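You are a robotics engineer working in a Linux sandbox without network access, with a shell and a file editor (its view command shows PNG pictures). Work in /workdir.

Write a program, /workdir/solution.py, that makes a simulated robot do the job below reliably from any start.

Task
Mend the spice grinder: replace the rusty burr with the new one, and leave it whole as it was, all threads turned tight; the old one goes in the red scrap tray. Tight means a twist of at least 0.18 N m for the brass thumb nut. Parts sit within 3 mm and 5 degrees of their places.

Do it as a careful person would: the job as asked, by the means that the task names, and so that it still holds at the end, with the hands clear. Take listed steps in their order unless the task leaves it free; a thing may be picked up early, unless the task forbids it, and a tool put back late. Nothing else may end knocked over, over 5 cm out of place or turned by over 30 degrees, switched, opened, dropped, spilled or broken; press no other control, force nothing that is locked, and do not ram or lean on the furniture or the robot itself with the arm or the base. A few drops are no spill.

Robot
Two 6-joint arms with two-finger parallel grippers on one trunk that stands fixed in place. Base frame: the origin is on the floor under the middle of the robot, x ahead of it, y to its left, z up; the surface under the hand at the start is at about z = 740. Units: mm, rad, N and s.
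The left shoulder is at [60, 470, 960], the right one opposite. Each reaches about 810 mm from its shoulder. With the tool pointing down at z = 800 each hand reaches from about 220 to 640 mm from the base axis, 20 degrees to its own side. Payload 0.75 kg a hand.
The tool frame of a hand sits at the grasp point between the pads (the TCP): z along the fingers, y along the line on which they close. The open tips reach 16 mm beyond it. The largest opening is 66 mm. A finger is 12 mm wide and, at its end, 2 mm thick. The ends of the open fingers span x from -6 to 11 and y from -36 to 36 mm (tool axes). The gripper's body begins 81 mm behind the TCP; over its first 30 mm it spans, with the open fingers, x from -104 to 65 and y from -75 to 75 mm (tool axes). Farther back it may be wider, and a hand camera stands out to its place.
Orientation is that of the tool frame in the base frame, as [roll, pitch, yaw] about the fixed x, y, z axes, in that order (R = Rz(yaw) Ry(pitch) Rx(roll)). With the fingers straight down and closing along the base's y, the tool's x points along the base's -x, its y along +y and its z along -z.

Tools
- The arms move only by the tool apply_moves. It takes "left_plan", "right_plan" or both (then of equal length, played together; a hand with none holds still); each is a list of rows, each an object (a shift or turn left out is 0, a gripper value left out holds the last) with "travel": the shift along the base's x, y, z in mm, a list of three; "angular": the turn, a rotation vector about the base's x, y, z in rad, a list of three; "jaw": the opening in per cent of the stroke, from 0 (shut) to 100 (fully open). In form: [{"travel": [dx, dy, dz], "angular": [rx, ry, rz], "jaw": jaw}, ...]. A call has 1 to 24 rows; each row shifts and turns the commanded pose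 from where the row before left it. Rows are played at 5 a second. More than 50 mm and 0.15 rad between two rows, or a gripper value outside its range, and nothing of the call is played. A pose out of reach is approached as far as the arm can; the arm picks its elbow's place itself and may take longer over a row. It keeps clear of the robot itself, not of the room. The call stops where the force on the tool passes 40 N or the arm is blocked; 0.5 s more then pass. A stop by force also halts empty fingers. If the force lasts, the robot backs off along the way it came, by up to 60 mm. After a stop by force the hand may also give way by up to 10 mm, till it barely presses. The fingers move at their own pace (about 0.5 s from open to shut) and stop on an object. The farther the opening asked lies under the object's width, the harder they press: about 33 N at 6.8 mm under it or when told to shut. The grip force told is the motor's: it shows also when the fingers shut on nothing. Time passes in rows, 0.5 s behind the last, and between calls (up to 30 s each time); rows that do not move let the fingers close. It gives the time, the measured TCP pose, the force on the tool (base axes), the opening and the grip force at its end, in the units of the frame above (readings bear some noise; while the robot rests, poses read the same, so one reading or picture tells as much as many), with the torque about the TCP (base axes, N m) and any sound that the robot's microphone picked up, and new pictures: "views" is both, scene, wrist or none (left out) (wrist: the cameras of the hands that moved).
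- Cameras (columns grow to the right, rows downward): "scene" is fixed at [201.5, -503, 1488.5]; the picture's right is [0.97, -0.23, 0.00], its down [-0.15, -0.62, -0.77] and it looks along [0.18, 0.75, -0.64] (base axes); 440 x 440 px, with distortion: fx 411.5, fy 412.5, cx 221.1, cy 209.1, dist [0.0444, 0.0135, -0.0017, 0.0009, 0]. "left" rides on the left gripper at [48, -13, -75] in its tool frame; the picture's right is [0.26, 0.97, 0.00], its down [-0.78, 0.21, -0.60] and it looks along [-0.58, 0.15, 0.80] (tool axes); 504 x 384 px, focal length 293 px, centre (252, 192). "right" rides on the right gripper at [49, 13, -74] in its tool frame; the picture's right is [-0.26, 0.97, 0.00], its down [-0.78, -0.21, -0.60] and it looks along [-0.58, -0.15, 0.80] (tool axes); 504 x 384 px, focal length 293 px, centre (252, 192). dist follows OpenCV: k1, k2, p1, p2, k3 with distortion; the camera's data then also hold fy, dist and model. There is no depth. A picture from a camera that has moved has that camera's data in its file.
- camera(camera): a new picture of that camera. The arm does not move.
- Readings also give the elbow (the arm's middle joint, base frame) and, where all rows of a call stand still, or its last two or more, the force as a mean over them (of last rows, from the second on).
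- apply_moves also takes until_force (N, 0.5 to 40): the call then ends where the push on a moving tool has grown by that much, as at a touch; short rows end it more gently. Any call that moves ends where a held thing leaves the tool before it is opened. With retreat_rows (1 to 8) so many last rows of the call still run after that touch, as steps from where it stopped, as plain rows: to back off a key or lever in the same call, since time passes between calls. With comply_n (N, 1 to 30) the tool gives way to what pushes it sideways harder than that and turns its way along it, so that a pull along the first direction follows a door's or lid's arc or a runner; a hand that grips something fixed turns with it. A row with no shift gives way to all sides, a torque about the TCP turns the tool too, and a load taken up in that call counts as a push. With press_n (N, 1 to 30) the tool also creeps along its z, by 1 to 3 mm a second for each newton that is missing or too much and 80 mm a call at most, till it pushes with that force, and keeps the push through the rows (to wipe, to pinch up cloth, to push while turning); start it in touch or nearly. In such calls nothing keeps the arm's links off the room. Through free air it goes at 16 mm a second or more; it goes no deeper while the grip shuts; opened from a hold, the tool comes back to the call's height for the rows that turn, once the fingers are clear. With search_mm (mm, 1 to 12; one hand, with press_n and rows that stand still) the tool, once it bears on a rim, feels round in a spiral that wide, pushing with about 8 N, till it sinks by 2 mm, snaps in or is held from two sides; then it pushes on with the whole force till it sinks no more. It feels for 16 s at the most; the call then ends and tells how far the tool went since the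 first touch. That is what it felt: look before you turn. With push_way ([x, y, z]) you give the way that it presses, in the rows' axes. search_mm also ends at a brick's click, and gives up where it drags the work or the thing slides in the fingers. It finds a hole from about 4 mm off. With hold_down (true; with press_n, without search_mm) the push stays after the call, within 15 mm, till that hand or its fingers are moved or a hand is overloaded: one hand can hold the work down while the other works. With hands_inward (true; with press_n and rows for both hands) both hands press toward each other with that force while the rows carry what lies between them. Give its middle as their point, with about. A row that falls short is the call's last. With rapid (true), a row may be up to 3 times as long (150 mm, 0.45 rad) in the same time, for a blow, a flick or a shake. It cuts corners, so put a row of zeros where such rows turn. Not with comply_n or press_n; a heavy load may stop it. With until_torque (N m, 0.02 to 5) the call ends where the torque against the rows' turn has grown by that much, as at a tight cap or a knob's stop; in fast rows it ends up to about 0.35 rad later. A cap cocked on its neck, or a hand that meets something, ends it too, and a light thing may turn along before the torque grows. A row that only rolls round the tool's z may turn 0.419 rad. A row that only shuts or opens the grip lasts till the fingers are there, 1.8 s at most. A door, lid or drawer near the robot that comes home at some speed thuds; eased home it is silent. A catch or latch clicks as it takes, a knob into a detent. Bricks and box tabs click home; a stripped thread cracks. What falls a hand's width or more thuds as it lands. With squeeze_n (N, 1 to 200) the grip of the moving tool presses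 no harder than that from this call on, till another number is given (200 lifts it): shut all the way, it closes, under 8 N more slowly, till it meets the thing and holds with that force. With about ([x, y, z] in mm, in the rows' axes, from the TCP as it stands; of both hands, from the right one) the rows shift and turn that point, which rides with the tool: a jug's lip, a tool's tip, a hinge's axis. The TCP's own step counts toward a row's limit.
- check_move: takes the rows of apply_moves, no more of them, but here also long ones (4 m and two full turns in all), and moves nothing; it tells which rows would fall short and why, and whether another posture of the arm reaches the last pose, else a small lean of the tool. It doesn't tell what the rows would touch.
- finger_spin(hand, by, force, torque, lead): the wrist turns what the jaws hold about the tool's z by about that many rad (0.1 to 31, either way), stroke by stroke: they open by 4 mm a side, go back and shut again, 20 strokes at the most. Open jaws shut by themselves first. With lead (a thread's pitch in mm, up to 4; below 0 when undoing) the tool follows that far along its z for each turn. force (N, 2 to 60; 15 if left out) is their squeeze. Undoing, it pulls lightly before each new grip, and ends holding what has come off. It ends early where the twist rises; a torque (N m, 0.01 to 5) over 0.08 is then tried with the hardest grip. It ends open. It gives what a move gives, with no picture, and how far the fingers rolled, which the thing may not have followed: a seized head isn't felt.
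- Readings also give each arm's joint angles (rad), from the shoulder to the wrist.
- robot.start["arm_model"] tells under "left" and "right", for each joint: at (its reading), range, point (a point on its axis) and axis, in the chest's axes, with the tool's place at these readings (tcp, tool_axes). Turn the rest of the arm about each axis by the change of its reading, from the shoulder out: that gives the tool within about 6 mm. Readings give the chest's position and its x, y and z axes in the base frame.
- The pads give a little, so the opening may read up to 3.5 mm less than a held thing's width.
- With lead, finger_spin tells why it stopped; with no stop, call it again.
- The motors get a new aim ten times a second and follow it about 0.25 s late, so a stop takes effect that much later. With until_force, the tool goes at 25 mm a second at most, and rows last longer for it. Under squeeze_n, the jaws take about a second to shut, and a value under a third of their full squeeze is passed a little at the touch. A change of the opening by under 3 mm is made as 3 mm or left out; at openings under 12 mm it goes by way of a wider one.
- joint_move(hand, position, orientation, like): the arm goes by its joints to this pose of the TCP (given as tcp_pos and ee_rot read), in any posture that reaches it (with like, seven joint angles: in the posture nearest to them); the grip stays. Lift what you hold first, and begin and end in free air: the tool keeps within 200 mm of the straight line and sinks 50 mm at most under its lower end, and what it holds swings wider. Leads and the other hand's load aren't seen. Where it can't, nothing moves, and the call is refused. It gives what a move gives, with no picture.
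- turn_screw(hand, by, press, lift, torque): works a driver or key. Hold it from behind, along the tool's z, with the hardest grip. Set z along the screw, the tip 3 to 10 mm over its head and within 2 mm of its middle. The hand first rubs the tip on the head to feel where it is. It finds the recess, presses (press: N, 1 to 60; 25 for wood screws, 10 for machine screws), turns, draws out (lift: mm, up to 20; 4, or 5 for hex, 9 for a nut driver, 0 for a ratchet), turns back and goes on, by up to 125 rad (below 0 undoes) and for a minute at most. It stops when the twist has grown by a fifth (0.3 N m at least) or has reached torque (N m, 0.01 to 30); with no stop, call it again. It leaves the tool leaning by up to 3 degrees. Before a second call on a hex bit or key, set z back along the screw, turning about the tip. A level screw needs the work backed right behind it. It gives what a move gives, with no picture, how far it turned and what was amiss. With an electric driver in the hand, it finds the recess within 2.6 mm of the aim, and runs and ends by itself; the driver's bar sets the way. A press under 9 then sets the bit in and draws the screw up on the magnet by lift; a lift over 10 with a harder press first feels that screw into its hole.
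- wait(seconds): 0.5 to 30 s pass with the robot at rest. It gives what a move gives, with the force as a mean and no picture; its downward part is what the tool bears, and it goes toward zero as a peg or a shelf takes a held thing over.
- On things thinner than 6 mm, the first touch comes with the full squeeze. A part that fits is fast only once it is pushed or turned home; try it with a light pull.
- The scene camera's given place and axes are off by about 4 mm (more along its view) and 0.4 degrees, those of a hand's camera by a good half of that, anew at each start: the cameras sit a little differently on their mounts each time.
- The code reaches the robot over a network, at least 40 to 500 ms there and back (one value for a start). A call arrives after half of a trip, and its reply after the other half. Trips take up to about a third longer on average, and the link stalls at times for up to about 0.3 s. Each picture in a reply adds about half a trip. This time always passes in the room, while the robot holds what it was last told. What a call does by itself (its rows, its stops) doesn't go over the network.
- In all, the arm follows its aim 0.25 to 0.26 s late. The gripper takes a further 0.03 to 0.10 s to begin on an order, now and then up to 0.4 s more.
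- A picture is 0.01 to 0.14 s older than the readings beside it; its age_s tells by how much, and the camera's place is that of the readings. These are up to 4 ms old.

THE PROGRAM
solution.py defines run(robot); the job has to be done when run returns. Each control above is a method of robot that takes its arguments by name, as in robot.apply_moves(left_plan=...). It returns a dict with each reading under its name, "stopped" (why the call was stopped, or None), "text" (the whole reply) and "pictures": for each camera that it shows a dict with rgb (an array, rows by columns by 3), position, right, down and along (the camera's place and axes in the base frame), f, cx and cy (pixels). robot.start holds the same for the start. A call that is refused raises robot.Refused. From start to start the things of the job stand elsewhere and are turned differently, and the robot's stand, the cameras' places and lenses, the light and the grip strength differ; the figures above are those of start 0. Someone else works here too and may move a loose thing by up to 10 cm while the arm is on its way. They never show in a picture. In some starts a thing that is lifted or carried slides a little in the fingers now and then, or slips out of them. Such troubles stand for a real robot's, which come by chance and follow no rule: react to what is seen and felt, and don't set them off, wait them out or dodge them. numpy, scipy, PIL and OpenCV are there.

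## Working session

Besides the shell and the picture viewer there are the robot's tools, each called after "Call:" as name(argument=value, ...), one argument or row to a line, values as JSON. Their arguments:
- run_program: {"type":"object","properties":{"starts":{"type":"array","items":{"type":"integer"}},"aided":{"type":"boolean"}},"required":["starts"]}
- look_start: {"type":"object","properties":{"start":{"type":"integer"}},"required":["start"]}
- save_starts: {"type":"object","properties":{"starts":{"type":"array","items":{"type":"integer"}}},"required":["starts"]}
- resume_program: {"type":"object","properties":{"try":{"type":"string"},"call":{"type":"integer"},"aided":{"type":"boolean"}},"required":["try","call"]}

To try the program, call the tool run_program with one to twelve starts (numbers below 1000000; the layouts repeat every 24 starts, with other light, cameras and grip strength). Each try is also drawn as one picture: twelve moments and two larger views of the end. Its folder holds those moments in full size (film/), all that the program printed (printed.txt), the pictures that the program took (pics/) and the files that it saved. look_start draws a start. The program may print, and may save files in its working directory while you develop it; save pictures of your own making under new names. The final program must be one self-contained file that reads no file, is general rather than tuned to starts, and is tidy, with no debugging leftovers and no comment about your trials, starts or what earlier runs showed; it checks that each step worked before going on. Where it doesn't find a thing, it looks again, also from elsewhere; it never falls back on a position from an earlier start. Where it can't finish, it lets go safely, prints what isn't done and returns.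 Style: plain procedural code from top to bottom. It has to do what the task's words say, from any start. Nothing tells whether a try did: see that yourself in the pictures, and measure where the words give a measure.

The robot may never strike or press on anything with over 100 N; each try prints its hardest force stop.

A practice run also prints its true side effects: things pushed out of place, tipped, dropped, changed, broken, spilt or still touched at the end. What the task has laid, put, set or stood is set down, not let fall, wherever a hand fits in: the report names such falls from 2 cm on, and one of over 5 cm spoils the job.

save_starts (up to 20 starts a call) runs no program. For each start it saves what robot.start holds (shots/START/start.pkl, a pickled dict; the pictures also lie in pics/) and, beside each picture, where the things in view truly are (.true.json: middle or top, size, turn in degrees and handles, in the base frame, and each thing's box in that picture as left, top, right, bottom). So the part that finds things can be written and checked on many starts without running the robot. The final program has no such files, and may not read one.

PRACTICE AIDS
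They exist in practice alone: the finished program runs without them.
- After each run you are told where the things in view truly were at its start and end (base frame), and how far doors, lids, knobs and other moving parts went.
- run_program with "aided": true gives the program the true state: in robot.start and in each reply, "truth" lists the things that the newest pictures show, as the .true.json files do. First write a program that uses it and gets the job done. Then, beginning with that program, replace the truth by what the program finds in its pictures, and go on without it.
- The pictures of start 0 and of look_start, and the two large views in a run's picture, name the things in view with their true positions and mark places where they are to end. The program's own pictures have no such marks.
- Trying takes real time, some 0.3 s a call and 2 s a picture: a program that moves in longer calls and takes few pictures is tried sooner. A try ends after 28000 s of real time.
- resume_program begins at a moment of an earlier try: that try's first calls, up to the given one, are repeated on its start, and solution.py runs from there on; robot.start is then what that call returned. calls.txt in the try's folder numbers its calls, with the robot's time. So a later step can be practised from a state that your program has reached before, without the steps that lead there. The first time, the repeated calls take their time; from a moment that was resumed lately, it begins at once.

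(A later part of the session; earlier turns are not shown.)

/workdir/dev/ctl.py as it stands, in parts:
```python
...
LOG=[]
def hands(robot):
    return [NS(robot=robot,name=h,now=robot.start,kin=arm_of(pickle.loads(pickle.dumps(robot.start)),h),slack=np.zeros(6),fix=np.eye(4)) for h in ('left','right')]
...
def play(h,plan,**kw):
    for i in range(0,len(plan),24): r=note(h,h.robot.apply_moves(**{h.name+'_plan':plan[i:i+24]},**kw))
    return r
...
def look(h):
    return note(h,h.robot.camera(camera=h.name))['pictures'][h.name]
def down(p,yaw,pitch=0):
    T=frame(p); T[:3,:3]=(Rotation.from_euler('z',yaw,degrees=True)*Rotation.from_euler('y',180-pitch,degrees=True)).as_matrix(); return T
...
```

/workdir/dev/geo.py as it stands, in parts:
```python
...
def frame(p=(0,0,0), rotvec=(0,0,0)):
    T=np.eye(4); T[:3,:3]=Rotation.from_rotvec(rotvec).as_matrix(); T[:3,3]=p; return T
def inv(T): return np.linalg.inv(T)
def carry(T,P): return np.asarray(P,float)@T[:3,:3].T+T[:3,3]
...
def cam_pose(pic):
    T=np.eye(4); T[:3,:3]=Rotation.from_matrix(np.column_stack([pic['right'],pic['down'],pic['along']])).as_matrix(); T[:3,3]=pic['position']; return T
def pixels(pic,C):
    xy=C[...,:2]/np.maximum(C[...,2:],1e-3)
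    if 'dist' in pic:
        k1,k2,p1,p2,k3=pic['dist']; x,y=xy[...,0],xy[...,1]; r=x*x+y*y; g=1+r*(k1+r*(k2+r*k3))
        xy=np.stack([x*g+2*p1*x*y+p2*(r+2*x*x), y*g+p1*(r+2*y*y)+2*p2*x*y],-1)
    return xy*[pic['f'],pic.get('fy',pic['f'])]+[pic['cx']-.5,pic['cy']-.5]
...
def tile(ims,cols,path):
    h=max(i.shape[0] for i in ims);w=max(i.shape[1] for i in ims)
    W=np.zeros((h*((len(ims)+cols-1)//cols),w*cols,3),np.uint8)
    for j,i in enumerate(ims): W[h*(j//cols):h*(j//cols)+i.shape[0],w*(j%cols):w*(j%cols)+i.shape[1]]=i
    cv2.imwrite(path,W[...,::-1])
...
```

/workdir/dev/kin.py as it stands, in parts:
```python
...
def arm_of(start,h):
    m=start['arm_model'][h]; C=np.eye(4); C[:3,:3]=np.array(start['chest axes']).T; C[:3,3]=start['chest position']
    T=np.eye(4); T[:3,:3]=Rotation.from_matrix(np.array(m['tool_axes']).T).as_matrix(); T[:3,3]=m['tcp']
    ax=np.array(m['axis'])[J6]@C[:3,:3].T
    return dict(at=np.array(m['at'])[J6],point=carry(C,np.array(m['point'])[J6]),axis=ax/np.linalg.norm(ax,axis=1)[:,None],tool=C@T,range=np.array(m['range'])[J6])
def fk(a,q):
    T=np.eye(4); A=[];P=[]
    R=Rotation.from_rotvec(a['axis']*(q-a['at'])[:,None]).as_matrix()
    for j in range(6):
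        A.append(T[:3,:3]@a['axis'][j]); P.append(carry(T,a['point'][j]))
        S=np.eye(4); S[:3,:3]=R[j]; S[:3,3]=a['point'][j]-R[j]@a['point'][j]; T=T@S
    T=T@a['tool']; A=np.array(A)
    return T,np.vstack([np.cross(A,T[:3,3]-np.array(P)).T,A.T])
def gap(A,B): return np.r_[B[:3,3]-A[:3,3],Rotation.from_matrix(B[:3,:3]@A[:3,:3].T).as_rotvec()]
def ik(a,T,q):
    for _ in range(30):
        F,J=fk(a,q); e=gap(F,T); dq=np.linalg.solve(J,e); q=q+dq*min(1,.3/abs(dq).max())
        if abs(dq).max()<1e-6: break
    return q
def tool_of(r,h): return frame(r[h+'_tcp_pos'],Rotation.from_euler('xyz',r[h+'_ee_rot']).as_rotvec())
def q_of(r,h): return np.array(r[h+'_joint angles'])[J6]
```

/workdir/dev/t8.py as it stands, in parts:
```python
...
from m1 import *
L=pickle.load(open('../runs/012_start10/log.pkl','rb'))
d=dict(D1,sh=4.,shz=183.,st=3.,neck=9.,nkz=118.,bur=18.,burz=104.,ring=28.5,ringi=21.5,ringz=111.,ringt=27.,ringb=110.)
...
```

```bash
cd /workdir; cat dev/kin.py dev/m1.py dev/ctl.py dev/x5.py dev/build.sh mont.py tbl.py; nproc; free -g
```

```text
from geo import *
J6=[0,1,3,4,5,6]
def arm_of(start,h):
    m=start['arm_model'][h]; C=np.eye(4); C[:3,:3]=np.array(start['chest axes']).T; C[:3,3]=start['chest position']
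    T=np.eye(4); T[:3,:3]=Rotation.from_matrix(np.array(m['tool_axes']).T).as_matrix(); T[:3,3]=m['tcp']
    ax=np.array(m['axis'])[J6]@C[:3,:3].T
    return dict(at=np.array(m['at'])[J6],point=carry(C,np.array(m['point'])[J6]),axis=ax/np.linalg.norm(ax,axis=1)[:,None],tool=C@T,range=np.array(m['range'])[J6])
def fk(a,q):
    T=np.eye(4); A=[];P=[]
    R=Rotation.from_rotvec(a['axis']*(q-a['at'])[:,None]).as_matrix()
    for j in range(6):
        A.append(T[:3,:3]@a['axis'][j]); P.append(carry(T,a['point'][j]))
        S=np.eye(4); S[:3,:3]=R[j]; S[:3,3]=a['point'][j]-R[j]@a['point'][j]; T=T@S
    T=T@a['tool']; A=np.array(A)
    return T,np.vstack([np.cross(A,T[:3,3]-np.array(P)).T,A.T])
def gap(A,B): return np.r_[B[:3,3]-A[:3,3],Rotation.from_matrix(B[:3,:3]@A[:3,:3].T).as_rotvec()]
def ik(a,T,q):
    for _ in range(30):
        F,J=fk(a,q); e=gap(F,T); dq=np.linalg.solve(J,e); q=q+dq*min(1,.3/abs(dq).max())
        if abs(dq).max()<1e-6: break
    return q
def tool_of(r,h): return frame(r[h+'_tcp_pos'],Rotation.from_euler('xyz',r[h+'_ee_rot']).as_rotvec())
def q_of(r,h): return np.array(r[h+'_joint angles'])[J6]
from geo import *
D1=dict(pl=61.5,pz=91.5,sc=50.4,sr=3.4,fz=13.,fw=70.,bw=57.,hr=53.,hz=168.,band=158.,hm=45.,hmz=137.,cr=34.,cz=113.,c2=33.,wall=3.,bw2=6.,bz=166.,bz0=160.,kx=85.,aw=5.,az0=178.,az1=183.,nz=199.,nr=13.2,ring=28.,ringi=22.5,ringz=111.,boss=11.,bossz=155.,hub=11.,end=8.)
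D1.update(pl=61.6,pz=91.,sc=50.5,sr=3.4,fz=14.,bw=57.4,hr=53.,hz=168.,band=151.,hm=44.,hmz=132.,cr=34.,cz=112.,c2=30.,bz=168.,bz0=167.,aw=5.8,az0=179.,az1=182.,nz=199.5,nr=13.4,ring=28.5,ringi=22.7,ringz=111.,boss=11.5,bossz=157.,hub=11.2,end=9.)
def m_base(d):
    base=[box('iron',(-d['fw'],-d['fw'],0),(d['fw'],d['fw'],d['fz'])),box('iron',(-d['bw'],-d['bw'],d['fz']),(d['bw'],d['bw'],d['pz'])),box('iron',(-d['pl'],-d['pl'],d['pz']),(d['pl'],d['pl'],100))]
    base+=[lathe('brass',[(d['sr'],100),(d['sr'],100.8),(0,102)],(a*d['sc'],b*d['sc'])) for a in(-1,1) for b in(-1,1)]
    return base+[lathe('white',[(d['ring'],100),(d['ring'],d['ringz']),(d['ringi'],d['ringz'])])]
def m_hop(d):
    w=d['wall']
    return [lathe('iron',[(d['cr'],100),(d['cr'],d['cz']),(d['cr']-w,d['cz'])]),lathe('copper',[(d['c2']+w,d['cz']),(d['hm'],d['hmz']),(d['hr'],d['band']),(d['hr'],d['hz']),(d['hr']-w,d['hz'])]),lathe('inside',[(d['hr']-w,d['hz']),(d['hr']-w,d['band']),(d['hm']-w,d['hmz']),(d['c2'],d['cz']),(d['c2'],100.1),(0,100.1)]),box('iron',(-d['bw2'],-49,d['bz0']),(d['bw2'],49,d['bz'])),lathe('iron',[(d['boss'],d['bossz']),(d['boss'],172),(0,172)])]
def m_crank(d):
    return [lathe('iron',[(d['hub'],172),(d['hub'],184),(0,184)]),box('iron',(0,-d['aw'],d['az0']),(d['kx'],d['aw'],d['az1'])),lathe('iron',[(d['end'],d['az0']),(d['end'],186),(0,186)],(d['kx'],0)),lathe('knob',[(6,186),(9,194),(12.5,201),(13,205),(11,210),(6,213.3),(0,214)],(d['kx'],0))]
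def m_nut(d): return [lathe('brass',[(d['nr'],184),(d['nr'],d['nz']),(11,d['nz']+.1),(9,202.5),(5,204.5),(0,205)])]
def model(d): return m_base(d)+m_hop(d)+m_crank(d)+m_nut(d)
def fingers(w):
    return [block('finger',[(x,s*(w/2+y),z) for z,xs,ys in ((16.4,(-1.5,8.4),(.1,1.8)),(-45,(-22.8,21),(5.8,27.9))) for y in ys for x in xs]) for s in (-1,1)]
def hand_mask(pic,T,w):
    m=np.zeros(pic['rgb'].shape[:2],np.uint8)
    for s in (-1,1):
        for parts in (((16.4,(-1.5,8.4),(.1,1.8)),(-62,(-28.7,24.5),(7,35))),((-24,(0,24),(0,32)),(-40,(0,30),(0,36)),(-58,(-20,30),(4,36)))):
            P=[(x,s*(w/2+y),z) for z,xs,ys in parts for y in ys for x in xs]
            cv2.fillConvexPoly(m,cv2.convexHull(pixels(pic,carry(T,P)).round().astype(np.int32)),1)
    return cv2.dilate(m,np.ones((9,9)))>0
def mount_of(pic,T,w):
    x=np.zeros(3)
    for reach in (18,10,5,3):
        e=edges(pic,fingers(w),T@frame(x),reach=reach)
        k=(e['P'][:,2]>np.where(e['P'][:,0]>3,-6 if w<60 else -20,-40)); e={a:(b[k] if a not in('tried','all') else b) for a,b in e.items()}
        x=least_squares(lambda x:np.r_[resid(pic,e,T@frame(x)),x/4],x,loss='cauchy',f_scale=reach/6).x
    return x,np.median(abs(resid(pic,e,T@frame(x))))
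from kin import *
from types import SimpleNamespace as NS
import pickle
np.set_printoptions(precision=1,suppress=True,linewidth=170)
PLAY=np.array([6,11,10.5,8,1.5,5.5])*1e-3
LOG=[]
def hands(robot):
    return [NS(robot=robot,name=h,now=robot.start,kin=arm_of(pickle.loads(pickle.dumps(robot.start)),h),slack=np.zeros(6),fix=np.eye(4)) for h in ('left','right')]
def note(h,r,kind=''):
    r={**h.now,**r}; h.now=r; r.pop('T',None); r['hand']=h.name; LOG.append(r)
    if r['stopped']: print('   STOP',r['stopped'])
    return r
def rows(d,step=30):
    n=int(max(1,np.ceil(np.linalg.norm(d[:3])/step),np.ceil(np.linalg.norm(d[3:])/0.12)))
    return [{'travel':list(d[:3]/n),'angular':list(d[3:]/n)} for _ in range(n)]
def play(h,plan,**kw):
    for i in range(0,len(plan),24): r=note(h,h.robot.apply_moves(**{h.name+'_plan':plan[i:i+24]},**kw))
    return r
def go(h,T,tries=1,step=30,tol=.8,**kw):
    for it in range(tries):
        q=q_of(h.now,h.name); F=tool_of(h.now,h.name); e=gap(F,T); J=fk(h.kin,q)[1]
        if it and np.linalg.norm(e[:3])<tol and np.linalg.norm(e[3:])<.008: break
        if np.linalg.norm(e[:3])>6 or np.linalg.norm(e[3:])>.05:
            play(h,rows(e,step),**kw); h.slack=.6*PLAY*np.sign(q_of(h.now,h.name)-q)
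        else:
            dq=np.linalg.solve(J,e)
            s1=np.where(abs(dq)>np.array([1,1,1,2,1,3])*1e-3,h.slack+.3*(PLAY*np.sign(dq)-h.slack),h.slack)
            d=.7*e+J@(s1-h.slack); play(h,[{'travel':list(d[:3]/3),'angular':list(d[3:]/3)}]*3,**kw)
            h.slack=np.clip(s1+.7*dq-(q_of(h.now,h.name)-q),-PLAY,PLAY)
        if h.now['stopped']: break
def goto(h,T,tries=1,**kw): go(h,T@inv(h.fix),tries,**kw)
def true_tool(h): return tool_of(h.now,h.name)@h.fix
def track(h,M,G,first=False):
    pic=look(h); F=tool_of(h.now,h.name); Tc=inv(cam_pose(pic))@F@frame(h.mount); w=h.now[h.name+'_width']
    mask=hand_mask(pic,Tc,w); T=Tc@inv(F@h.fix)@G
    if first: T,_=coarse(pic,M,T,mask)
    T,e=fit1(pic,M,T,mask); h.fix=inv(F)@G@inv(T)@Tc
    h.now['T']=T; h.now['Tc']=Tc; h.now['G']=G
    print('track',len(LOG)-1,len(e['P']),np.median(abs(resid(pic,e,T))).round(2),'fix',h.fix[:3,3],np.degrees(rotvec(h.fix)),'tool in G',(inv(G)@true_tool(h))[:3,3])
def say(h):
    r=h.now; print({k:v for k,v in r.items() if k not in('text','pictures','truth','arm_model','T','Tc','G','chest axes','chest position') and not k.startswith('right' if h.name=='left' else 'left') and 'joint' not in k and 'elbow' not in k})
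def truth(h,names=None):
    for t in h.now.get('truth',[]):
        if 'centre' in t and (names is None or any(n in t['name'] for n in names)): print('   T',t['name'],t['centre'],t['yaw'],t['tilt'],t['foot_top_z'])
def jaw(h,j,**kw): return play(h,[{'jaw':j}]*2,**kw)
def look(h):
    return note(h,h.robot.camera(camera=h.name))['pictures'][h.name]
def down(p,yaw,pitch=0):
    T=frame(p); T[:3,:3]=(Rotation.from_euler('z',yaw,degrees=True)*Rotation.from_euler('y',180-pitch,degrees=True)).as_matrix(); return T
def resume(robot,path='/workdir/dev/state.pkl'):
    s=pickle.load(open(path,'rb')); print([k for k in robot.start if 'left' not in k and 'right' not in k])
    h=NS(robot=robot,name='left',now=robot.start,slack=np.zeros(6),**s); LOG.append(robot.start)
    return h
def done(h):
    pickle.dump(LOG,open('log.pkl','wb')); pickle.dump(dict(fix=h.fix,mount=h.mount,kin=h.kin,G=h.G),open('state.pkl','wb'))
def brief(r): print('  ',{k:v for k,v in r.items() if k not in('text','pictures','truth','arm_model','T','Tc','G','chest axes','chest position') and not k.startswith('right') and 'joint' not in k and 'elbow' not in k})
import time
def run(robot):
    h=resume(robot); G=h.G; gx,gy=G[:2,3]; gyaw=np.degrees(rotvec(G)[2]); t0=time.time()
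    B=m_base(D1); H=m_hop(D1)
    def mark(s):
        assert not h.now['stopped'], done(h)
        print('==',s,'call',len(LOG)-1,'t',h.now['t'],'real',round(time.time()-t0),'w',h.now['left_width'],'F',h.now['left_wrist_force'],h.now['left_grip_force'],'tool',true_tool(h)[:3,3])
    def put(x,y,z,yaw,high):
        goto(h,down([x,y,high],yaw)); goto(h,down([x,y,z+12],yaw),3); goto(h,down([x,y,z-2],yaw),1,step=3); mark('down')
        jaw(h,80); goto(h,down([x,y,z+35],yaw),2); look(h); goto(h,down([x,y,high],yaw))
    def roll(a):
        n=int(np.ceil(abs(a)/.41)); z=tool_of(h.now,'left')[:3,2]
        return [{'angular':list(z*a/n)}]*n
    z=942.
    for k in range(12):
        play(h,[{'jaw':60}]+roll(q_of(h.now,'left')[5]+2.6))
        T=true_tool(h); yaw=np.degrees(np.arctan2(-T[1,0],-T[0,0]))
        if k<2: track(h,B+H,G)
        goto(h,down([gx,gy,z],yaw),4,tol=1.); 
        play(h,[{'jaw':0}]); z0=h.now['left_tcp_pos'][2]; mark('grip')
        pull=7 if k>4 else 0
        play(h,[{'travel':[0,0,pull]}]+roll(-5.2)); mark('rolled'); print(h.now['left_moment'],h.now['left_joint angles'])
        if k<1: track(h,B+H,G)
        truth(h,['nut']); z+=.8
        if h.now['left_tcp_pos'][2]-z0>3.5: break
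        if pull: play(h,[{'travel':[0,0,-pull]}])
    else: return done(h)
    play(h,[{'travel':[0,0,4]}]*2); mark('nut up')
    if h.now['left_wrist_force'][2]<-4: return done(h)
    play(h,[{'travel':[0,0,6]}]*4); look(h); truth(h,['nut','crank']); mark('nut up')
    track(h,B+H,G)
    put(330,340,757,0,985); truth(h,['nut'])
    c=carry(G,[27,0,0])
    goto(h,down([c[0],c[1],985],gyaw),2); track(h,B+H,G); jaw(h,55)
    goto(h,down([c[0],c[1],950],gyaw),3); track(h,B+H,G)
    goto(h,down([c[0],c[1],926],gyaw),5,step=8); track(h,B+H,G); jaw(h,0); look(h); mark('crank grip'); truth(h,['crank'])
    goto(h,down([c[0],c[1],965],gyaw),1,step=4); track(h,B+H,G); mark('crank up'); truth(h,['crank','hopper','base'])
    put(400,400,757,-30,990); truth(h,['crank'])
    yaw=gyaw+90
    goto(h,down([gx,gy,985],yaw),2); track(h,B+H,G)
    goto(h,down([gx-50,gy+20,950],yaw,35),1); track(h,B+H,G)
    goto(h,down([gx,gy,965],yaw),3); track(h,B+H,G); jaw(h,65)
    goto(h,down([gx,gy,914],yaw),6,step=8); track(h,B+H,G); jaw(h,0); look(h); mark('hopper grip')
    goto(h,down([gx,gy,950],yaw),1,step=4); look(h); mark('hopper up'); truth(h,['hopper','base','rusty'])
    goto(h,down([gx,gy,1025],yaw),3,step=8); look(h); mark('hopper up'); truth(h,['hopper','base','rusty'])
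    put(540,370,814,-20,1025); truth(h,['hopper'])
    done(h)
    for yaw,pitch,dist in [(-21,0,200),(24,0,200),(-21,30,190),(-66,20,190),(-21,50,190),(-21,-15,200)]:
        T=down([0,0,0],yaw,pitch); v=np.array([-0.58,0.15,0.80])-0.3*np.array([-0.78,0.21,-0.60]); v/=np.linalg.norm(v)
        T[:3,3]=np.array([gx,gy,875])-T[:3,:3]@(v*dist+[48,-13,-75]); goto(h,T); track(h,B,G)
    mark('end'); done(h)
#!/bin/bash
cd /workdir/dev; cat "$@" | grep -v -E '^from (geo|kin|ctl|m0|m1) import' > ../solution.py
import sys,glob
from PIL import Image, ImageDraw
out=sys.argv[1]; cols=int(sys.argv[2]); sc=float(sys.argv[3]); fs=sys.argv[4:]
ims=[Image.open(f).convert('RGB') for f in fs]
w=int(max(i.width for i in ims)*sc);h=int(max(i.height for i in ims)*sc)
W=Image.new('RGB',(w*cols,h*((len(ims)+cols-1)//cols)))
for j,(i,f) in enumerate(zip(ims,fs)):
    i=i.resize((int(i.width*sc),int(i.height*sc)),Image.LANCZOS)
    ImageDraw.Draw(i).text((3,3),f.split('/')[-1],fill=(0,255,255))
    W.paste(i,(w*(j%cols),h*(j//cols)))
W.save(out)
import json,pickle,glob,numpy as np
for i in range(24):
    T={}
    for c in ['scene','left','right']:
        for t in json.load(open(f'shots/{i}/pics/000_{c}.true.json'))['things']: T.setdefault(t['name'],t)
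    s=pickle.load(open(f'shots/{i}/start.pkl','rb'))
    print(i, 'L',s['left_tcp_pos'],'R',s['right_tcp_pos'],'cam',s['pictures']['scene']['position'], s['pictures']['scene']['rgb'].shape,s['pictures']['left']['f'])
    for n,t in T.items():
        if n!='scrap': print('    ',n,t['centre'],t['size'],t['yaw'],t['foot_top_z'])
2
               total        used        free      shared  buff/cache   available
Mem:               3           0           3           0           0           3
Swap:              0           0           0
```

```bash
cd /workdir; python3 - <<'E'
import json,pickle,numpy as np
for i in range(24):
    T={};vis={}
    for c in ['scene','left','right']:
        for t in json.load(open(f'shots/{i}/pics/000_{c}.true.json'))['things']: T.setdefault(t['name'],t); vis.setdefault(t['name'],[]).append(c[0])
    s=pickle.load(open(f'shots/{i}/start.pkl','rb'))
    if i==0: print(list(T)); print(T)
    o=[]
    for n,t in T.items():
        if 'centre' in t and any(k in n for k in('base','new','tray','leaf')): o.append(f"{n[-6:]} {t['centre'][0]:.0f},{t['centre'][1]:.0f} y{t['yaw']:.0f} {''.join(vis[n])}")
    print(i,' | '.join(o),'cam',np.round(s['pictures']['scene']['position']))
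E
python3 mont.py /tmp/a.png 4 1 shots/{0,1,2,3,4,5,6,7,8,9,10,11}/pics/000_scene.png
```

```text
['spice grinder base', 'new burr', 'copper hopper', 'grinder crank', 'brass thumb nut', 'rusty burr', 'scrap', 'red scrap tray']
{'spice grinder base': {'name': 'spice grinder base', 'centre': [362.0, 90.0, 838.0], 'size': [140.0, 140.0, 196.0], 'yaw': -132.0, 'tilt': 0, 'foot_top_z': [740.0, 936.0], 'box': [194, 242, 274, 321]}, 'new burr': {'name': 'new burr', 'centre': [557.0, 253.0, 758.0], 'size': [36.0, 36.0, 36.0], 'yaw': 128.0, 'tilt': 0, 'foot_top_z': [740.0, 776.0], 'box': [282, 216, 297, 233]}, 'copper hopper': {'name': 'copper hopper', 'centre': [362.0, 90.0, 876.0], 'size': [103.0, 106.0, 72.0], 'yaw': -132.0, 'tilt': 0, 'foot_top_z': [840.0, 912.0], 'box': [211, 218, 261, 270]}, 'grinder crank': {'name': 'grinder crank', 'centre': [333.0, 58.0, 933.0], 'size': [109.0, 26.0, 42.0], 'yaw': -132.0, 'tilt': 0, 'foot_top_z': [912.0, 954.0], 'box': [207, 233, 240, 264]}, 'brass thumb nut': {'name': 'brass thumb nut', 'centre': [362.0, 90.0, 934.0], 'size': [26.0, 26.0, 21.0], 'yaw': -132.0, 'tilt': 0, 'foot_top_z': [924.0, 945.0], 'box': [230, 220, 243, 234]}, 'rusty burr': {'name': 'rusty burr', 'centre': [362.0, 90.0, 858.0], 'size': [36.0, 36.0, 36.0], 'yaw': -132.0, 'tilt': 0, 'foot_top_z': [840.0, 876.0], 'box': [229, 244, 241, 252]}, 'scrap': {'name': 'scrap', 'top': [544.0, 2.0, 744.0], 'size': [124.0, 94.0], 'yaw': 86.0}, 'red scrap tray': {'name': 'red scrap tray', 'centre': [544.0, 2.0, 755.0], 'size': [130.0, 100.0, 30.0], 'yaw': 86.0, 'tilt': 0, 'foot_top_z': [740.0, 770.0], 'box': [294, 270, 358, 329]}}
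0 r base 362,90 y-132 slr | w burr 557,253 y128 slr | p tray 544,2 y86 slr cam [ 202. -503. 1488.]
1 r base 425,40 y-70 slr | w burr 347,-268 y-156 slr | p tray 527,-164 y147 slr cam [ 267.  538. 1576.]
2 r base 481,159 y-58 slr | w burr 299,89 y134 slr | p tray 470,-170 y-90 slr cam [  27.  768. 1400.]
3 r base 445,246 y-122 slr | w burr 630,54 y-82 slr cam [ 303.  817. 1704.]
4 r base 427,94 y-102 slr | w burr 275,-334 y-3 slr | p tray 424,-100 y23 slr cam [   24. -1071.  1632.]
5 r base 490,255 y-93 slr | w burr 509,63 y52 slr cam [-378. 1305. 1891.]
6 r base 535,215 y-47 slr | w burr 448,-89 y92 slr cam [ 278.  753. 1612.]
7 r base 417,158 y-62 slr | w burr 307,6 y9 slr | p tray 384,-110 y-153 slr cam [   3. 1249. 2060.]
8 r base 426,174 y-73 slr | w burr 586,182 y-133 slr cam [-163. -559. 1590.]
9 r base 531,301 y-85 slr | w burr 474,177 y21 slr cam [  -2. -452. 1774.]
10 r base 418,193 y-111 slr | w burr 399,55 y-125 slr | p tray 520,-120 y-90 slr cam [  88.  651. 1454.]
11 r base 514,282 y-90 slr | w burr 291,-8 y-26 slr cam [-223. -611. 1597.]
12 r base 448,149 y-90 slr | w burr 401,10 y-31 slr | p tray 470,-120 y-90 slr cam [ 164. 1040. 1711.]
13 r base 389,151 y-20 slr | w burr 571,-124 y47 slr | p tray 470,-270 y-90 slr cam [ -12.  890. 1704.]
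14 r base 473,247 y-97 slr | w burr 382,25 y74 slr cam [-150. -424. 1598.]
15 r base 420,157 y-137 slr | w burr 319,20 y-77 slr | p tray 520,-120 y-90 slr cam [ 213.  696. 1575.]
16 r base 511,160 y-108 slr | w burr 506,14 y44 slr | p tray 403,-195 y-15 slr cam [ 117.  798. 1436.]
17 r base 484,281 y-18 slr | w burr 420,-74 y92 slr cam [-342. -564. 1198.]
18 r base 434,86 y-122 slr | w burr 536,-54 y108 slr | p tray 520,-220 y-90 slr cam [ 274.  992. 1657.]
19 r base 538,287 y-124 slr | w burr 481,137 y-91 slr cam [ 387. -816. 1546.]
20 r base 396,62 y-142 slr | w burr 537,-82 y-112 slr | p tray 463,-229 y98 slr cam [  65. -250. 2106.]
21 r base 474,194 y-155 slr | w burr 489,39 y-77 slr | p tray 544,-92 y25 slr cam [ 188.  726. 1576.]
22 r base 431,102 y-139 slr | w burr 471,-51 y-178 slr cam [ 227. -230. 1791.]
23 r base 486,252 y-90 slr | w burr 377,128 y-81 slr | p tray 336,-3 y-130 slr cam [  -9.  771. 1909.]
```

View /tmp/a.png

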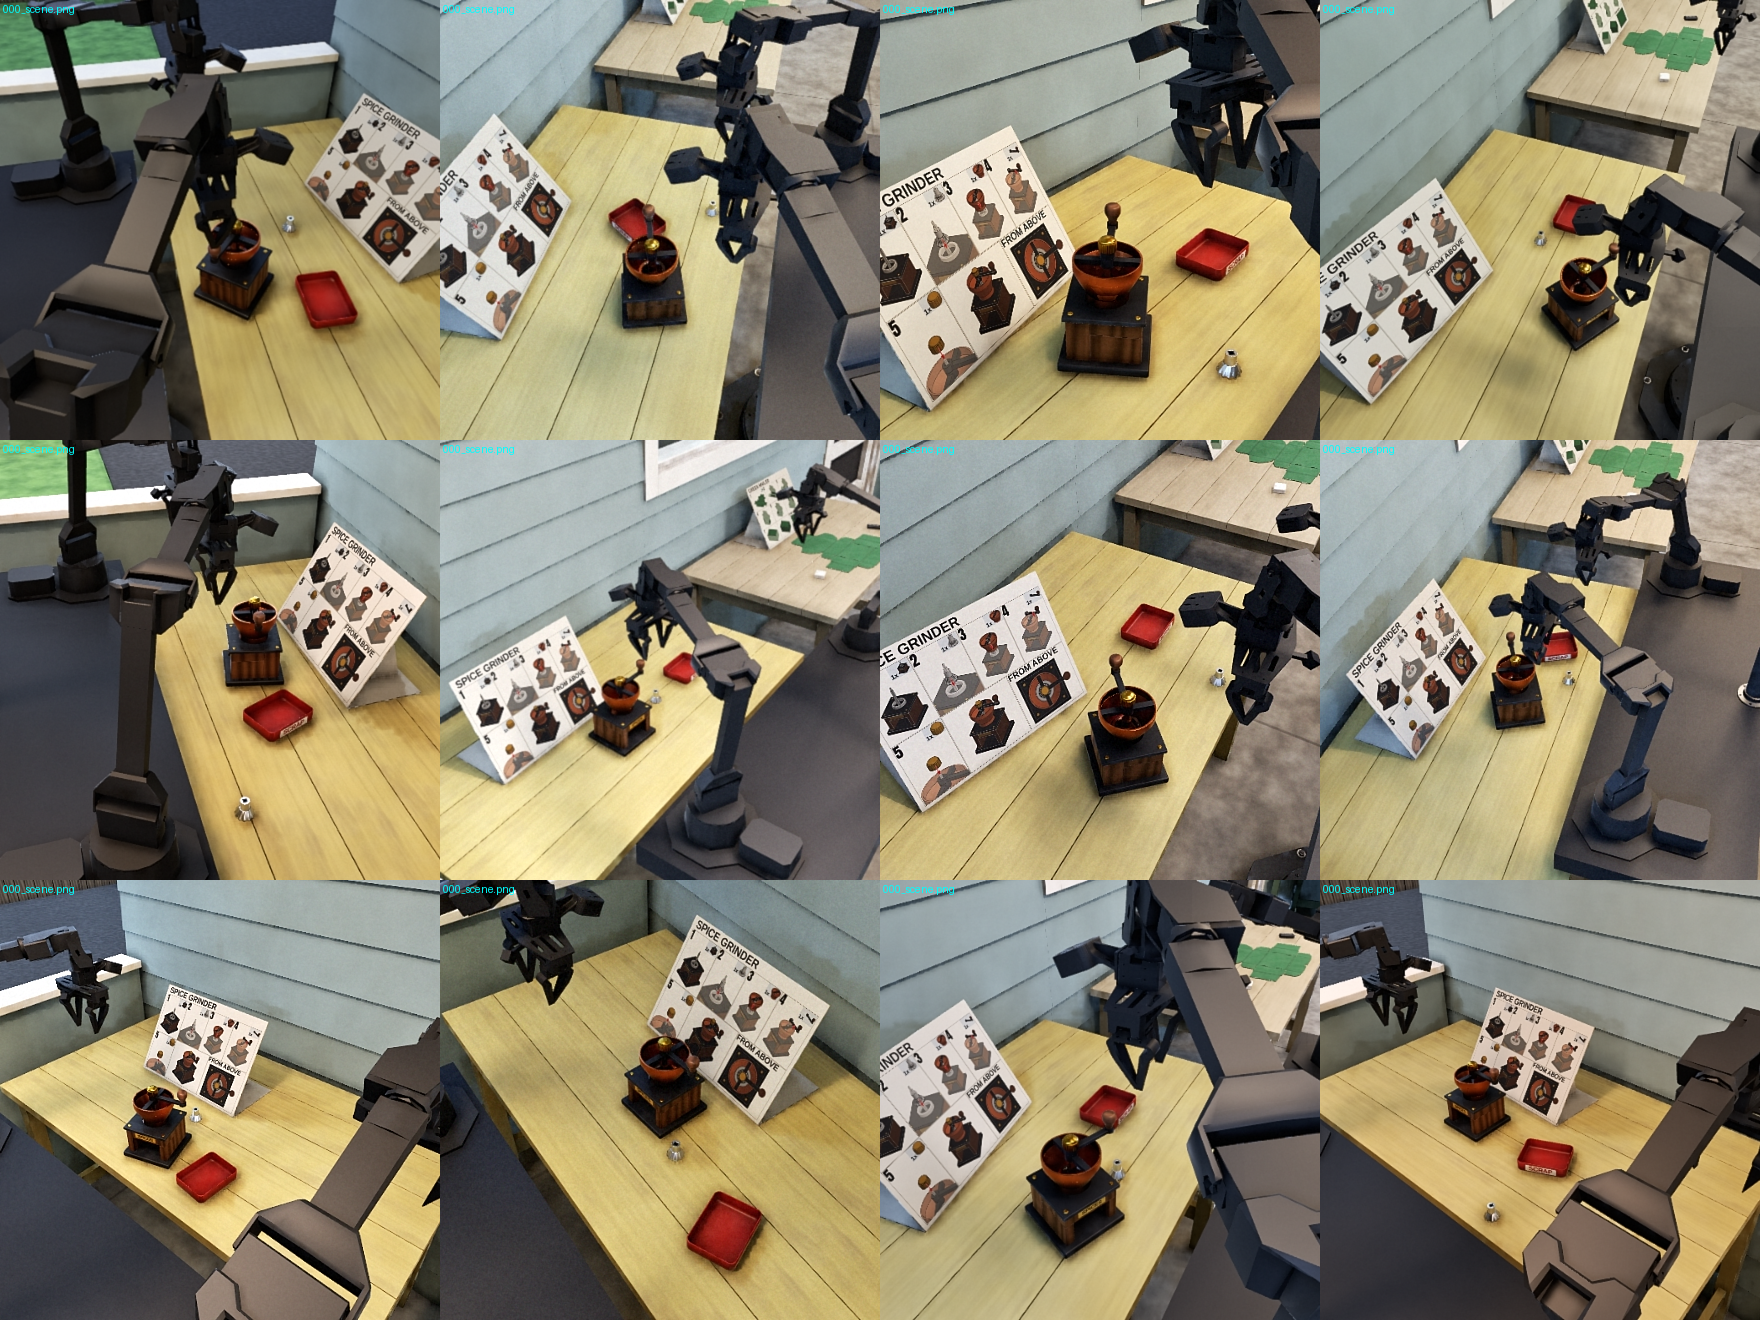

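```bash
cd /workdir/dev; python3 - <<'E'
import pickle
from geo import *
L=pickle.load(open('../runs/012_start10/log.pkl','rb'))
ims=[]
for i,r in enumerate(L):
    if r.get('pictures') and 'left' in r['pictures'] and (i==0 or r['pictures'] is not L[i-1].get('pictures')):
        im=(255*(r['pictures']['left']['rgb']/255.)**.75).astype(np.uint8).copy(); cv2.putText(im,str(i),(5,20),0,.7,(0,255,255),2); ims.append((i,im))
print([i for i,_ in ims])
sel=[63,73,82,87,89,98,112,114,117,120,129,134]
idx=[i for i,_ in ims]
tile([ims[int(np.argmin(np.abs(np.array(idx)-s)))][1] for s in sel],4,'/tmp/a.png')
E
```

```text
[2, 8, 10, 63, 64, 73, 77, 82, 85, 87, 89, 98, 102, 104, 108, 112, 114, 116, 120, 129, 132, 134, 136, 138, 140, 142]
```

View /tmp/a.png

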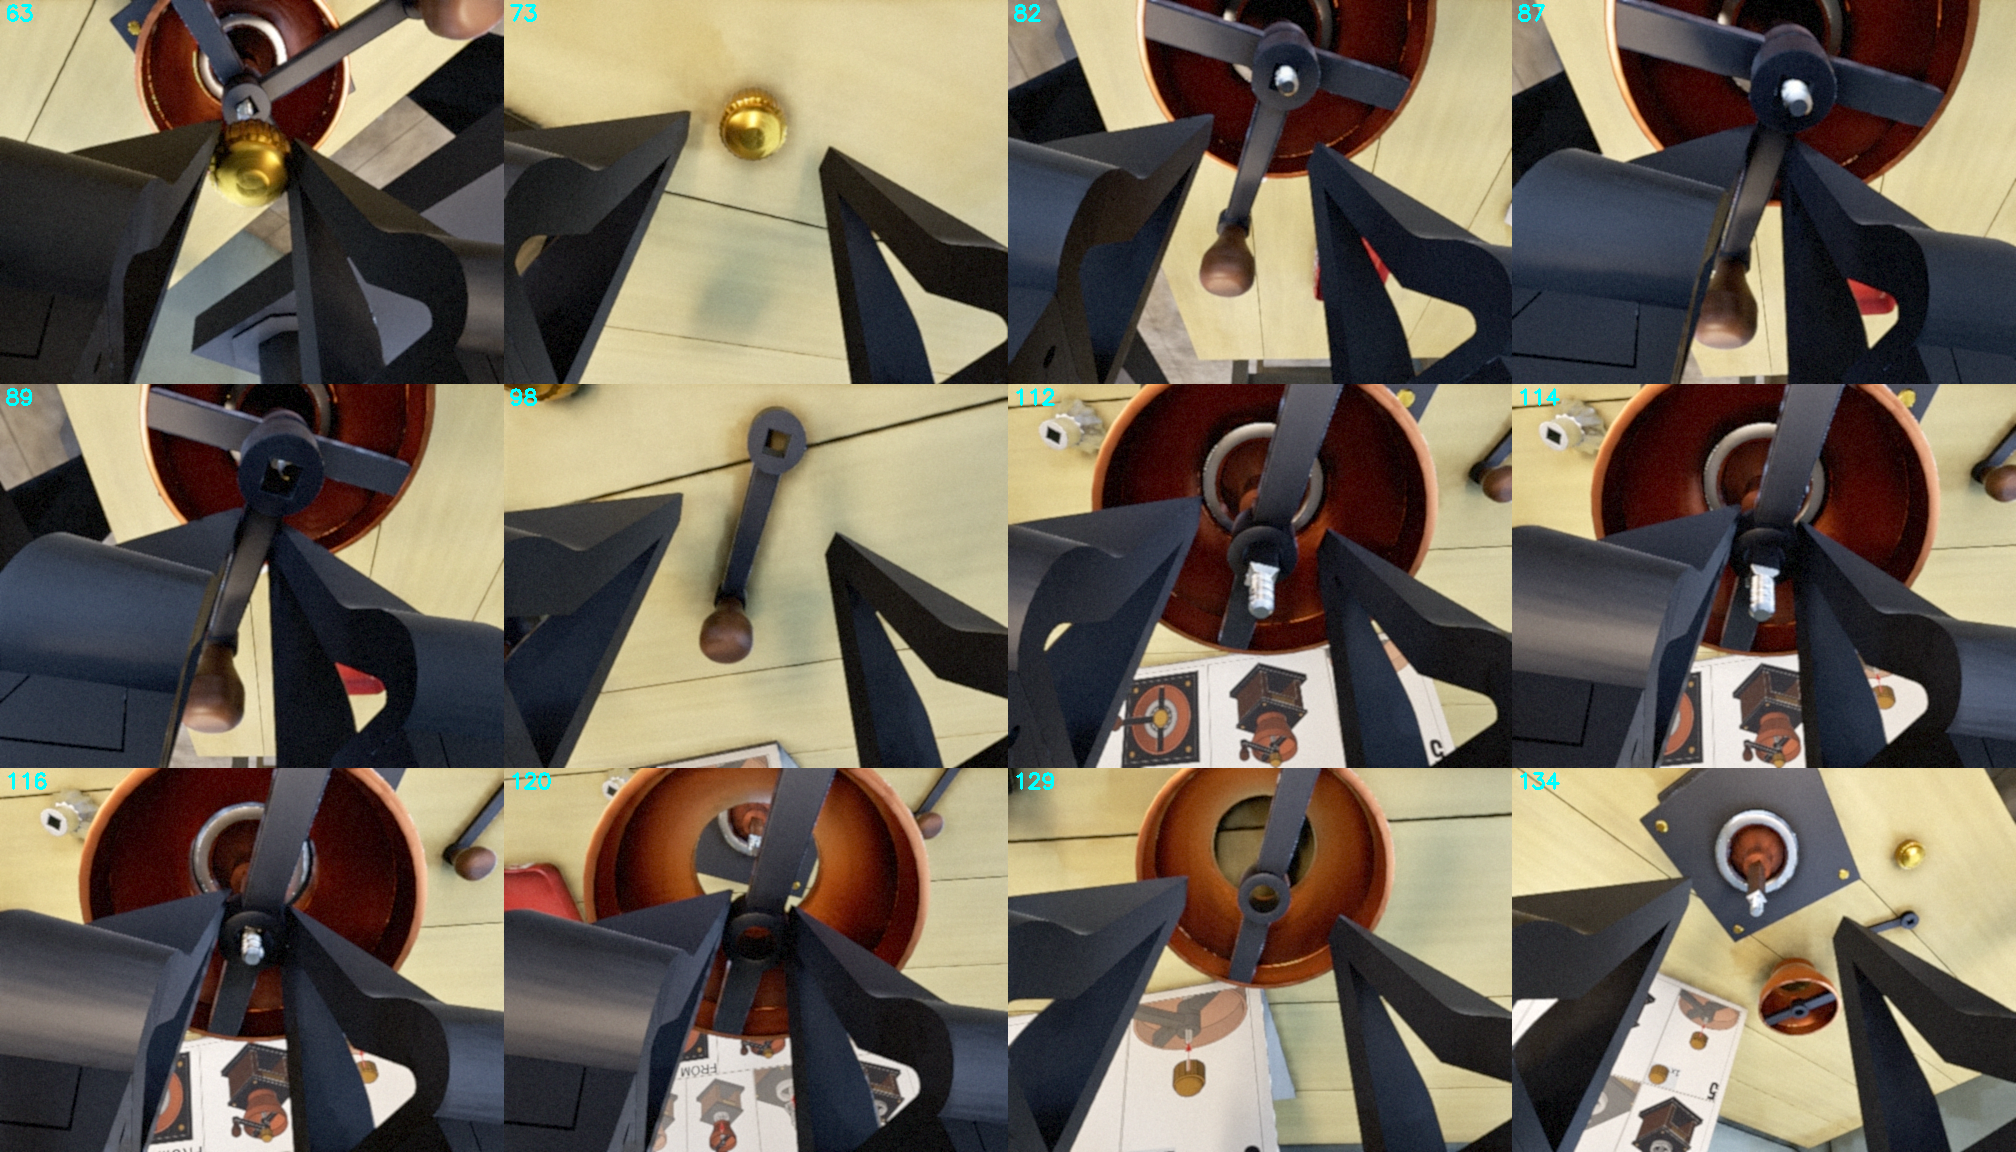

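```bash
cd /workdir/dev; python3 - <<'E'
import pickle
from kin import *
np.set_printoptions(precision=3,suppress=True,linewidth=170)
for i in (0,1):
    s=pickle.load(open(f'../shots/{i}/start.pkl','rb'))
    for h in('left','right'):
        a=arm_of(s,h); print(a['at']);print(a['range'].T); print(a['point'].T); print(a['axis'].T)
print(s['text'][:1500])
E
cat > x6.py <<'E'
def travel(h,T):
    q0=q_of(h.now,h.name); q1=solve(h,T); F=tool_of(h.now,h.name)
    n=int(max(1,np.ceil(np.linalg.norm(T[:3,3]-F[:3,3])/45),np.ceil(abs(q1-q0).max()/.1)))
    while True:
        P=[F]
        for u in np.arange(1,n+1)/n:
            A=fk(h.kin,q0+u*(q1-q0))[0]; A[:3,3]=F[:3,3]+u*(T[:3,3]-F[:3,3]); P.append(A)
        D=np.array([gap(a,b) for a,b in zip(P[:-1],P[1:])])
        if np.linalg.norm(D[:,3:],axis=1).max()<.145: break
        n+=1
    play(h,[{'travel':list(d[:3]),'angular':list(d[3:])} for d in D])
def solve(h,T):
    w=carry(T,[0,0,-200])-h.kin['point'][1]
    if not 250<np.linalg.norm(w)<590: return None
    q=np.array([h.kin['at'][0],.3,1.,0,1.7,0]); F=fk(h.kin,q)[0]
    q=ik(h.kin,down(T[:3,3]*0+carry(T,[0,0,-200])-[0,0,200],0),h.kin['at'].copy())
    z=gap(fk(h.kin,q)[0],T)
    for u in (.25,.5,.75,1):
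        A=frame(rotvec=z[3:]*u)@down([0,0,0],0); A[:3,3]=carry(T,[0,0,-200])+200*A[:3,2]; q=ik(h.kin,A,q)
    q[5]=(q[5]+np.pi)%(2*np.pi)-np.pi
    if abs(q[5])>2.8 or (q<h.kin['range'][:,0]+.1).any() or (q>h.kin['range'][:,1]-.1).any() or abs(q[3])>1.2 or q[4]<.4: return None
    return q
def views(h,G,n,rng):
    out=[]
    while len(out)<n:
        T=down([rng.uniform(240,560),G[1,3]+rng.uniform(-420,330),rng.uniform(990,1080)],rng.uniform(-180,180),rng.choice([0,0,rng.uniform(-10,40)]))
        sg=1 if h.name=='left' else -1
        if T[1,3]*sg<-60: continue
        c=inv(T@h.cam)@G; u=pixels(h.pic,carry(c,[0,0,120])); z=carry(c,[0,0,120])[2]
        if not(z>120 and ((120<u[0]<400 and 40<u[1]<110) or (190<u[0]<310 and 100<u[1]<320))): continue
        if solve(h,T) is None: continue
        out.append(T)
    out.sort(key=lambda T:solve(h,T)[5])
    return out
def run(robot):
    H=hands(robot); rng=np.random.default_rng(1)
    t=[t for t in robot.start['truth'] if 'base' in t['name']][0]; G=frame([*t['centre'][:2],740],[0,0,np.radians(t['yaw'])])
    travel(H[1],down([280,-380,1060],0))
    for h,n in zip(H,(22,10)):
        h.pic=robot.start['pictures'][h.name]; h.cam=inv(tool_of(robot.start,h.name))@cam_pose(h.pic)
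        for T in views(h,G,n,rng):
            travel(h,T); play(h,[{}]); look(h); h.now['view']=True
        if h.name=='left':
            for a in (0,60,120,180,240,300):
                p=G[:3,3]+235*np.array([np.cos(np.radians(a)),np.sin(np.radians(a)),0]); p[2]=800
                T=down(p,a+180+10); U=T.copy(); U[2,3]=1000
                if not(240<p[0]<560) or solve(h,T) is None or solve(h,U) is None or p[1]<G[1,3]-50: continue
                travel(h,U); travel(h,T); play(h,[{}]); look(h); h.now['view']=True; travel(h,U)
        travel(h,down([280,380 if h.name=='left' else -380,1060],0))
    pickle.dump(dict(log=[r for r in LOG if r.pop('view',0) and 0 or r.get('pictures')],start=robot.start,G=G),open('log.pkl','wb'))
E
./build.sh geo.py kin.py m1.py ctl.py x6.py; cd ..; python3 - <<'E'
import pickle,time
exec(open('solution.py').read())
import json
for i in (0,1,10):
    s=pickle.load(open(f'shots/{i}/start.pkl','rb'))
    t=json.load(open(f'shots/{i}/pics/000_scene.true.json'))['things'][0]; G=frame([*t['centre'][:2],740],[0,0,np.radians(t['yaw'])])
    for h,n in zip(hands(NS(start=s)),(22,10)):
        h.pic=s['pictures'][h.name]; h.cam=inv(tool_of(s,h.name))@cam_pose(h.pic); t0=time.time()
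        V=views(h,G,n,np.random.default_rng(1)); print(i,h.name,time.time()-t0,np.array([solve(h,T) for T in V]).std(0)*57, solve(h,down([280,380 if h.name=='left' else -380,1060],0)))
E
```

```text
[ 0.857 -0.001  1.383  0.002  1.779  0.856]
[[-3.054 -1.815  0.035 -3.054 -1.833 -3.054]
 [ 3.054  1.222  3.107  3.054  2.199  3.054]]
[[  59.9   59.9   98.6  227.2  291.5  290.1]
 [ 470.1  470.1  425.4  276.9  202.7  204.1]
 [ 911.9  960.  1260.1 1297.7 1316.4 1211.7]]
[[ 0.     0.756  0.756 -0.643  0.756  0.014]
 [ 0.     0.655  0.655  0.742  0.654 -0.013]
 [-1.     0.     0.    -0.188 -0.002  1.   ]]
[1.07  0.415 0.882 0.002 1.866 1.063]
[[-3.054 -1.815  0.035 -3.054 -1.833 -3.054]
 [ 3.054  1.222  3.107  3.054  2.199  3.054]]
[[  59.9   59.9  144.3  236.8  283.1  281.8]
 [-469.9 -469.9 -315.9 -147.   -62.6  -64.5]
 [ 912.   960.  1210.4 1264.4 1291.4 1186.7]]
[[ 0.    -0.877 -0.877  0.463 -0.877 -0.012]
 [ 0.     0.48   0.48   0.844  0.48  -0.018]
 [ 1.     0.     0.     0.27   0.002 -1.   ]]
[1.044 0.193 1.213 0.001 1.757 1.04 ]
[[-3.054 -1.815  0.035 -3.054 -1.833 -3.054]
 [ 3.054  1.222  3.107  3.054  2.199  3.054]]
[[  60.1   60.1  118.3  217.5  267.1  265.9]
 [ 470.1  470.1  369.9  199.3  114.1  115.9]
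 [ 911.8  959.8 1242.8 1275.7 1292.2 1187.5]]
[[ 0.     0.865  0.865 -0.496  0.865  0.011]
 [ 0.     0.503  0.503  0.853  0.502 -0.017]
 [-1.     0.     0.    -0.164 -0.001  1.   ]]
[0.881 0.171 1.244 0.001 1.748 0.876]
[[-3.054 -1.815  0.035 -3.054 -1.833 -3.054]
 [ 3.054  1.222  3.107  3.054  2.199  3.054]]
[[  60.1   60.1  129.9  255.6  318.4  317. ]
 [-469.9 -469.9 -385.3 -232.9 -156.7 -158.3]
 [ 911.7  959.8 1245.3 1276.4 1292.  1187.3]]
[[ 0.    -0.771 -0.771  0.628 -0.772 -0.014]
 [ 0.     0.636  0.636  0.762  0.636 -0.016]
 [ 1.     0.     0.     0.156  0.001 -1.   ]]
t: 0.0
left_tcp_pos: [264.9, 117.5, 1092.8]
left_ee_rot: [3.124, -0.01, 3.138]
left_wrist_force: [0.0, 0.1, 0.3]
left_moment: [0.02, -0.04, -0.01]
left_width: 65.9
left_grip_force: 0.0
left_joint angles: [1.044, 0.192, 0.0, 1.213, 0.0, 1.758, 1.04]
left_elbow: [118.1, 369.8, 1243.0]
right_tcp_pos: [315.7, -159.9, 1092.5]
right_ee_rot: [-3.126, -0.014, -3.138]
right_wrist_force: [0.0, -0.1, 0.1]
right_moment: [0.03, 0.04, -0.04]
right_width: 65.9
right_grip_force: 0.1
right_joint angles: [0.881, 0.171, 0.0, 1.244, 0.0, 1.749, 0.876]
right_elbow: [130.1, -385.0, 1246.0]
chest position: [0.1, 0.1, 959.8]
chest axes: [[1.0, 0.0, 0.0], [0.0, 1.0, 0.0], [0.0, 0.0, 1.0]]
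0 left 0.17694449424743652 [17.  12.8 18.7  7.7 14.  82. ] [ 0.4 -0.4  2.   0.   1.6  0.4]
0 right 0.0874941349029541 [17.5 17.6 24.3 13.5 13.  53.7] [ 0.4 -0.4  2.   0.   1.6  0.4]
1 left 0.16698932647705078 [14.7 17.3 25.8 12.2 15.7 53.2] [ 0.4 -0.4  2.   0.   1.6  0.4]
1 right 0.07162618637084961 [14.  14.9 20.9  7.7  8.1 49. ] [ 0.4 -0.4  2.   0.   1.6  0.4]
10 left 0.16602659225463867 [23.2 15.3 20.5 11.1  9.8 80.8] [ 0.4 -0.4  2.   0.   1.6  0.4]
10 right 0.12057662010192871 [ 9.8 14.2 22.1 10.  10.7 18.3] [ 0.4 -0.4  2.   0.   1.6  0.4]
```

Call:
run_program(
  starts=[0,10,38],
  aided=true,
)

```text
start 0: the program ran to its end; ended at 135 s after 111 calls; force stops 0; side effects: none; picture: runs/013_start0/film.png
truly, at the start (base frame, mm): spice grinder base middle [362.0, 90.0, 838.0], turned -132.0 degrees; new burr middle [557.0, 253.0, 758.0], turned 128.0 degrees; copper hopper middle [362.0, 90.0, 876.0], turned -132.0 degrees; grinder crank middle [333.0, 58.0, 933.0], turned -132.0 degrees; brass thumb nut middle [362.0, 90.0, 934.0], turned -132.0 degrees; rusty burr middle [362.0, 90.0, 858.0], turned -132.0 degrees; scrap top [544.0, 2.0, 744.0], turned 86.0 degrees; red scrap tray middle [544.0, 2.0, 755.0], turned 86.0 degrees
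truly, at the end (base frame, mm): spice grinder base middle [362.0, 90.0, 838.0], turned -132.0 degrees; new burr middle [557.0, 253.0, 758.0], turned 128.0 degrees; copper hopper middle [362.0, 90.0, 876.0], turned -132.0 degrees; grinder crank middle [333.0, 58.0, 933.0], turned -132.0 degrees; brass thumb nut middle [362.0, 90.0, 934.0], turned -132.0 degrees; rusty burr middle [362.0, 90.0, 858.0], turned -132.0 degrees; scrap top [544.0, 2.0, 744.0], turned 86.0 degrees

start 10: the program ran to its end; ended at 130 s after 111 calls; force stops 0; side effects: none; picture: runs/013_start10/film.png
truly, at the start (base frame, mm): spice grinder base middle [418.0, 193.0, 838.0], turned -111.0 degrees; new burr middle [399.0, 55.0, 758.0], turned -125.0 degrees; copper hopper middle [418.0, 193.0, 876.0], turned -111.0 degrees; grinder crank middle [402.0, 152.0, 933.0], turned -111.0 degrees; brass thumb nut middle [418.0, 193.0, 934.0], turned -111.0 degrees; rusty burr middle [418.0, 193.0, 858.0], turned -111.0 degrees; scrap top [520.0, -120.0, 744.0], turned -90.0 degrees; red scrap tray middle [520.0, -120.0, 755.0], turned -90.0 degrees
truly, at the end (base frame, mm): spice grinder base middle [418.0, 193.0, 838.0], turned -111.0 degrees; new burr middle [399.0, 55.0, 758.0], turned -125.0 degrees; copper hopper middle [418.0, 193.0, 876.0], turned -111.0 degrees; grinder crank middle [402.0, 152.0, 933.0], turned -111.0 degrees; rusty burr middle [418.0, 193.0, 858.0], turned -111.0 degrees

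start 38: the program ran to its end; ended at 137 s after 106 calls; force stops 0; side effects: none; picture: runs/013_start38/film.png
truly, at the start (base frame, mm): spice grinder base middle [473.0, 247.0, 838.0], turned -97.0 degrees; new burr middle [382.0, 25.0, 758.0], turned 74.0 degrees; copper hopper middle [473.0, 247.0, 876.0], turned -97.0 degrees; grinder crank middle [467.0, 203.0, 933.0], turned -97.0 degrees; brass thumb nut middle [473.0, 247.0, 934.0], turned -97.0 degrees; rusty burr middle [473.0, 247.0, 858.0], turned -97.0 degrees; scrap top [470.0, -220.0, 744.0], turned -90.0 degrees; red scrap tray middle [470.0, -220.0, 755.0], turned -90.0 degrees
truly, at the end (base frame, mm): spice grinder base middle [473.0, 247.0, 838.0], turned -97.0 degrees; new burr middle [382.0, 25.0, 758.0], turned 74.0 degrees; copper hopper middle [473.0, 247.0, 876.0], turned -97.0 degrees; grinder crank middle [467.0, 203.0, 933.0], turned -97.0 degrees; brass thumb nut middle [473.0, 247.0, 934.0], turned -97.0 degrees; rusty burr middle [473.0, 247.0, 858.0], turned -97.0 degrees; scrap top [470.0, -220.0, 744.0], turned -90.0 degrees; red scrap tray middle [470.0, -220.0, 755.0], turned -90.0 degrees
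```

```bash
ls /workdir/runs
```

```text
002_start1
004_start0
005_start10
006_start10
007_start10
008_start10
008_start3
009_start10
010_start10
011_start10
012_start10
013_start0
013_start10
013_start38
```

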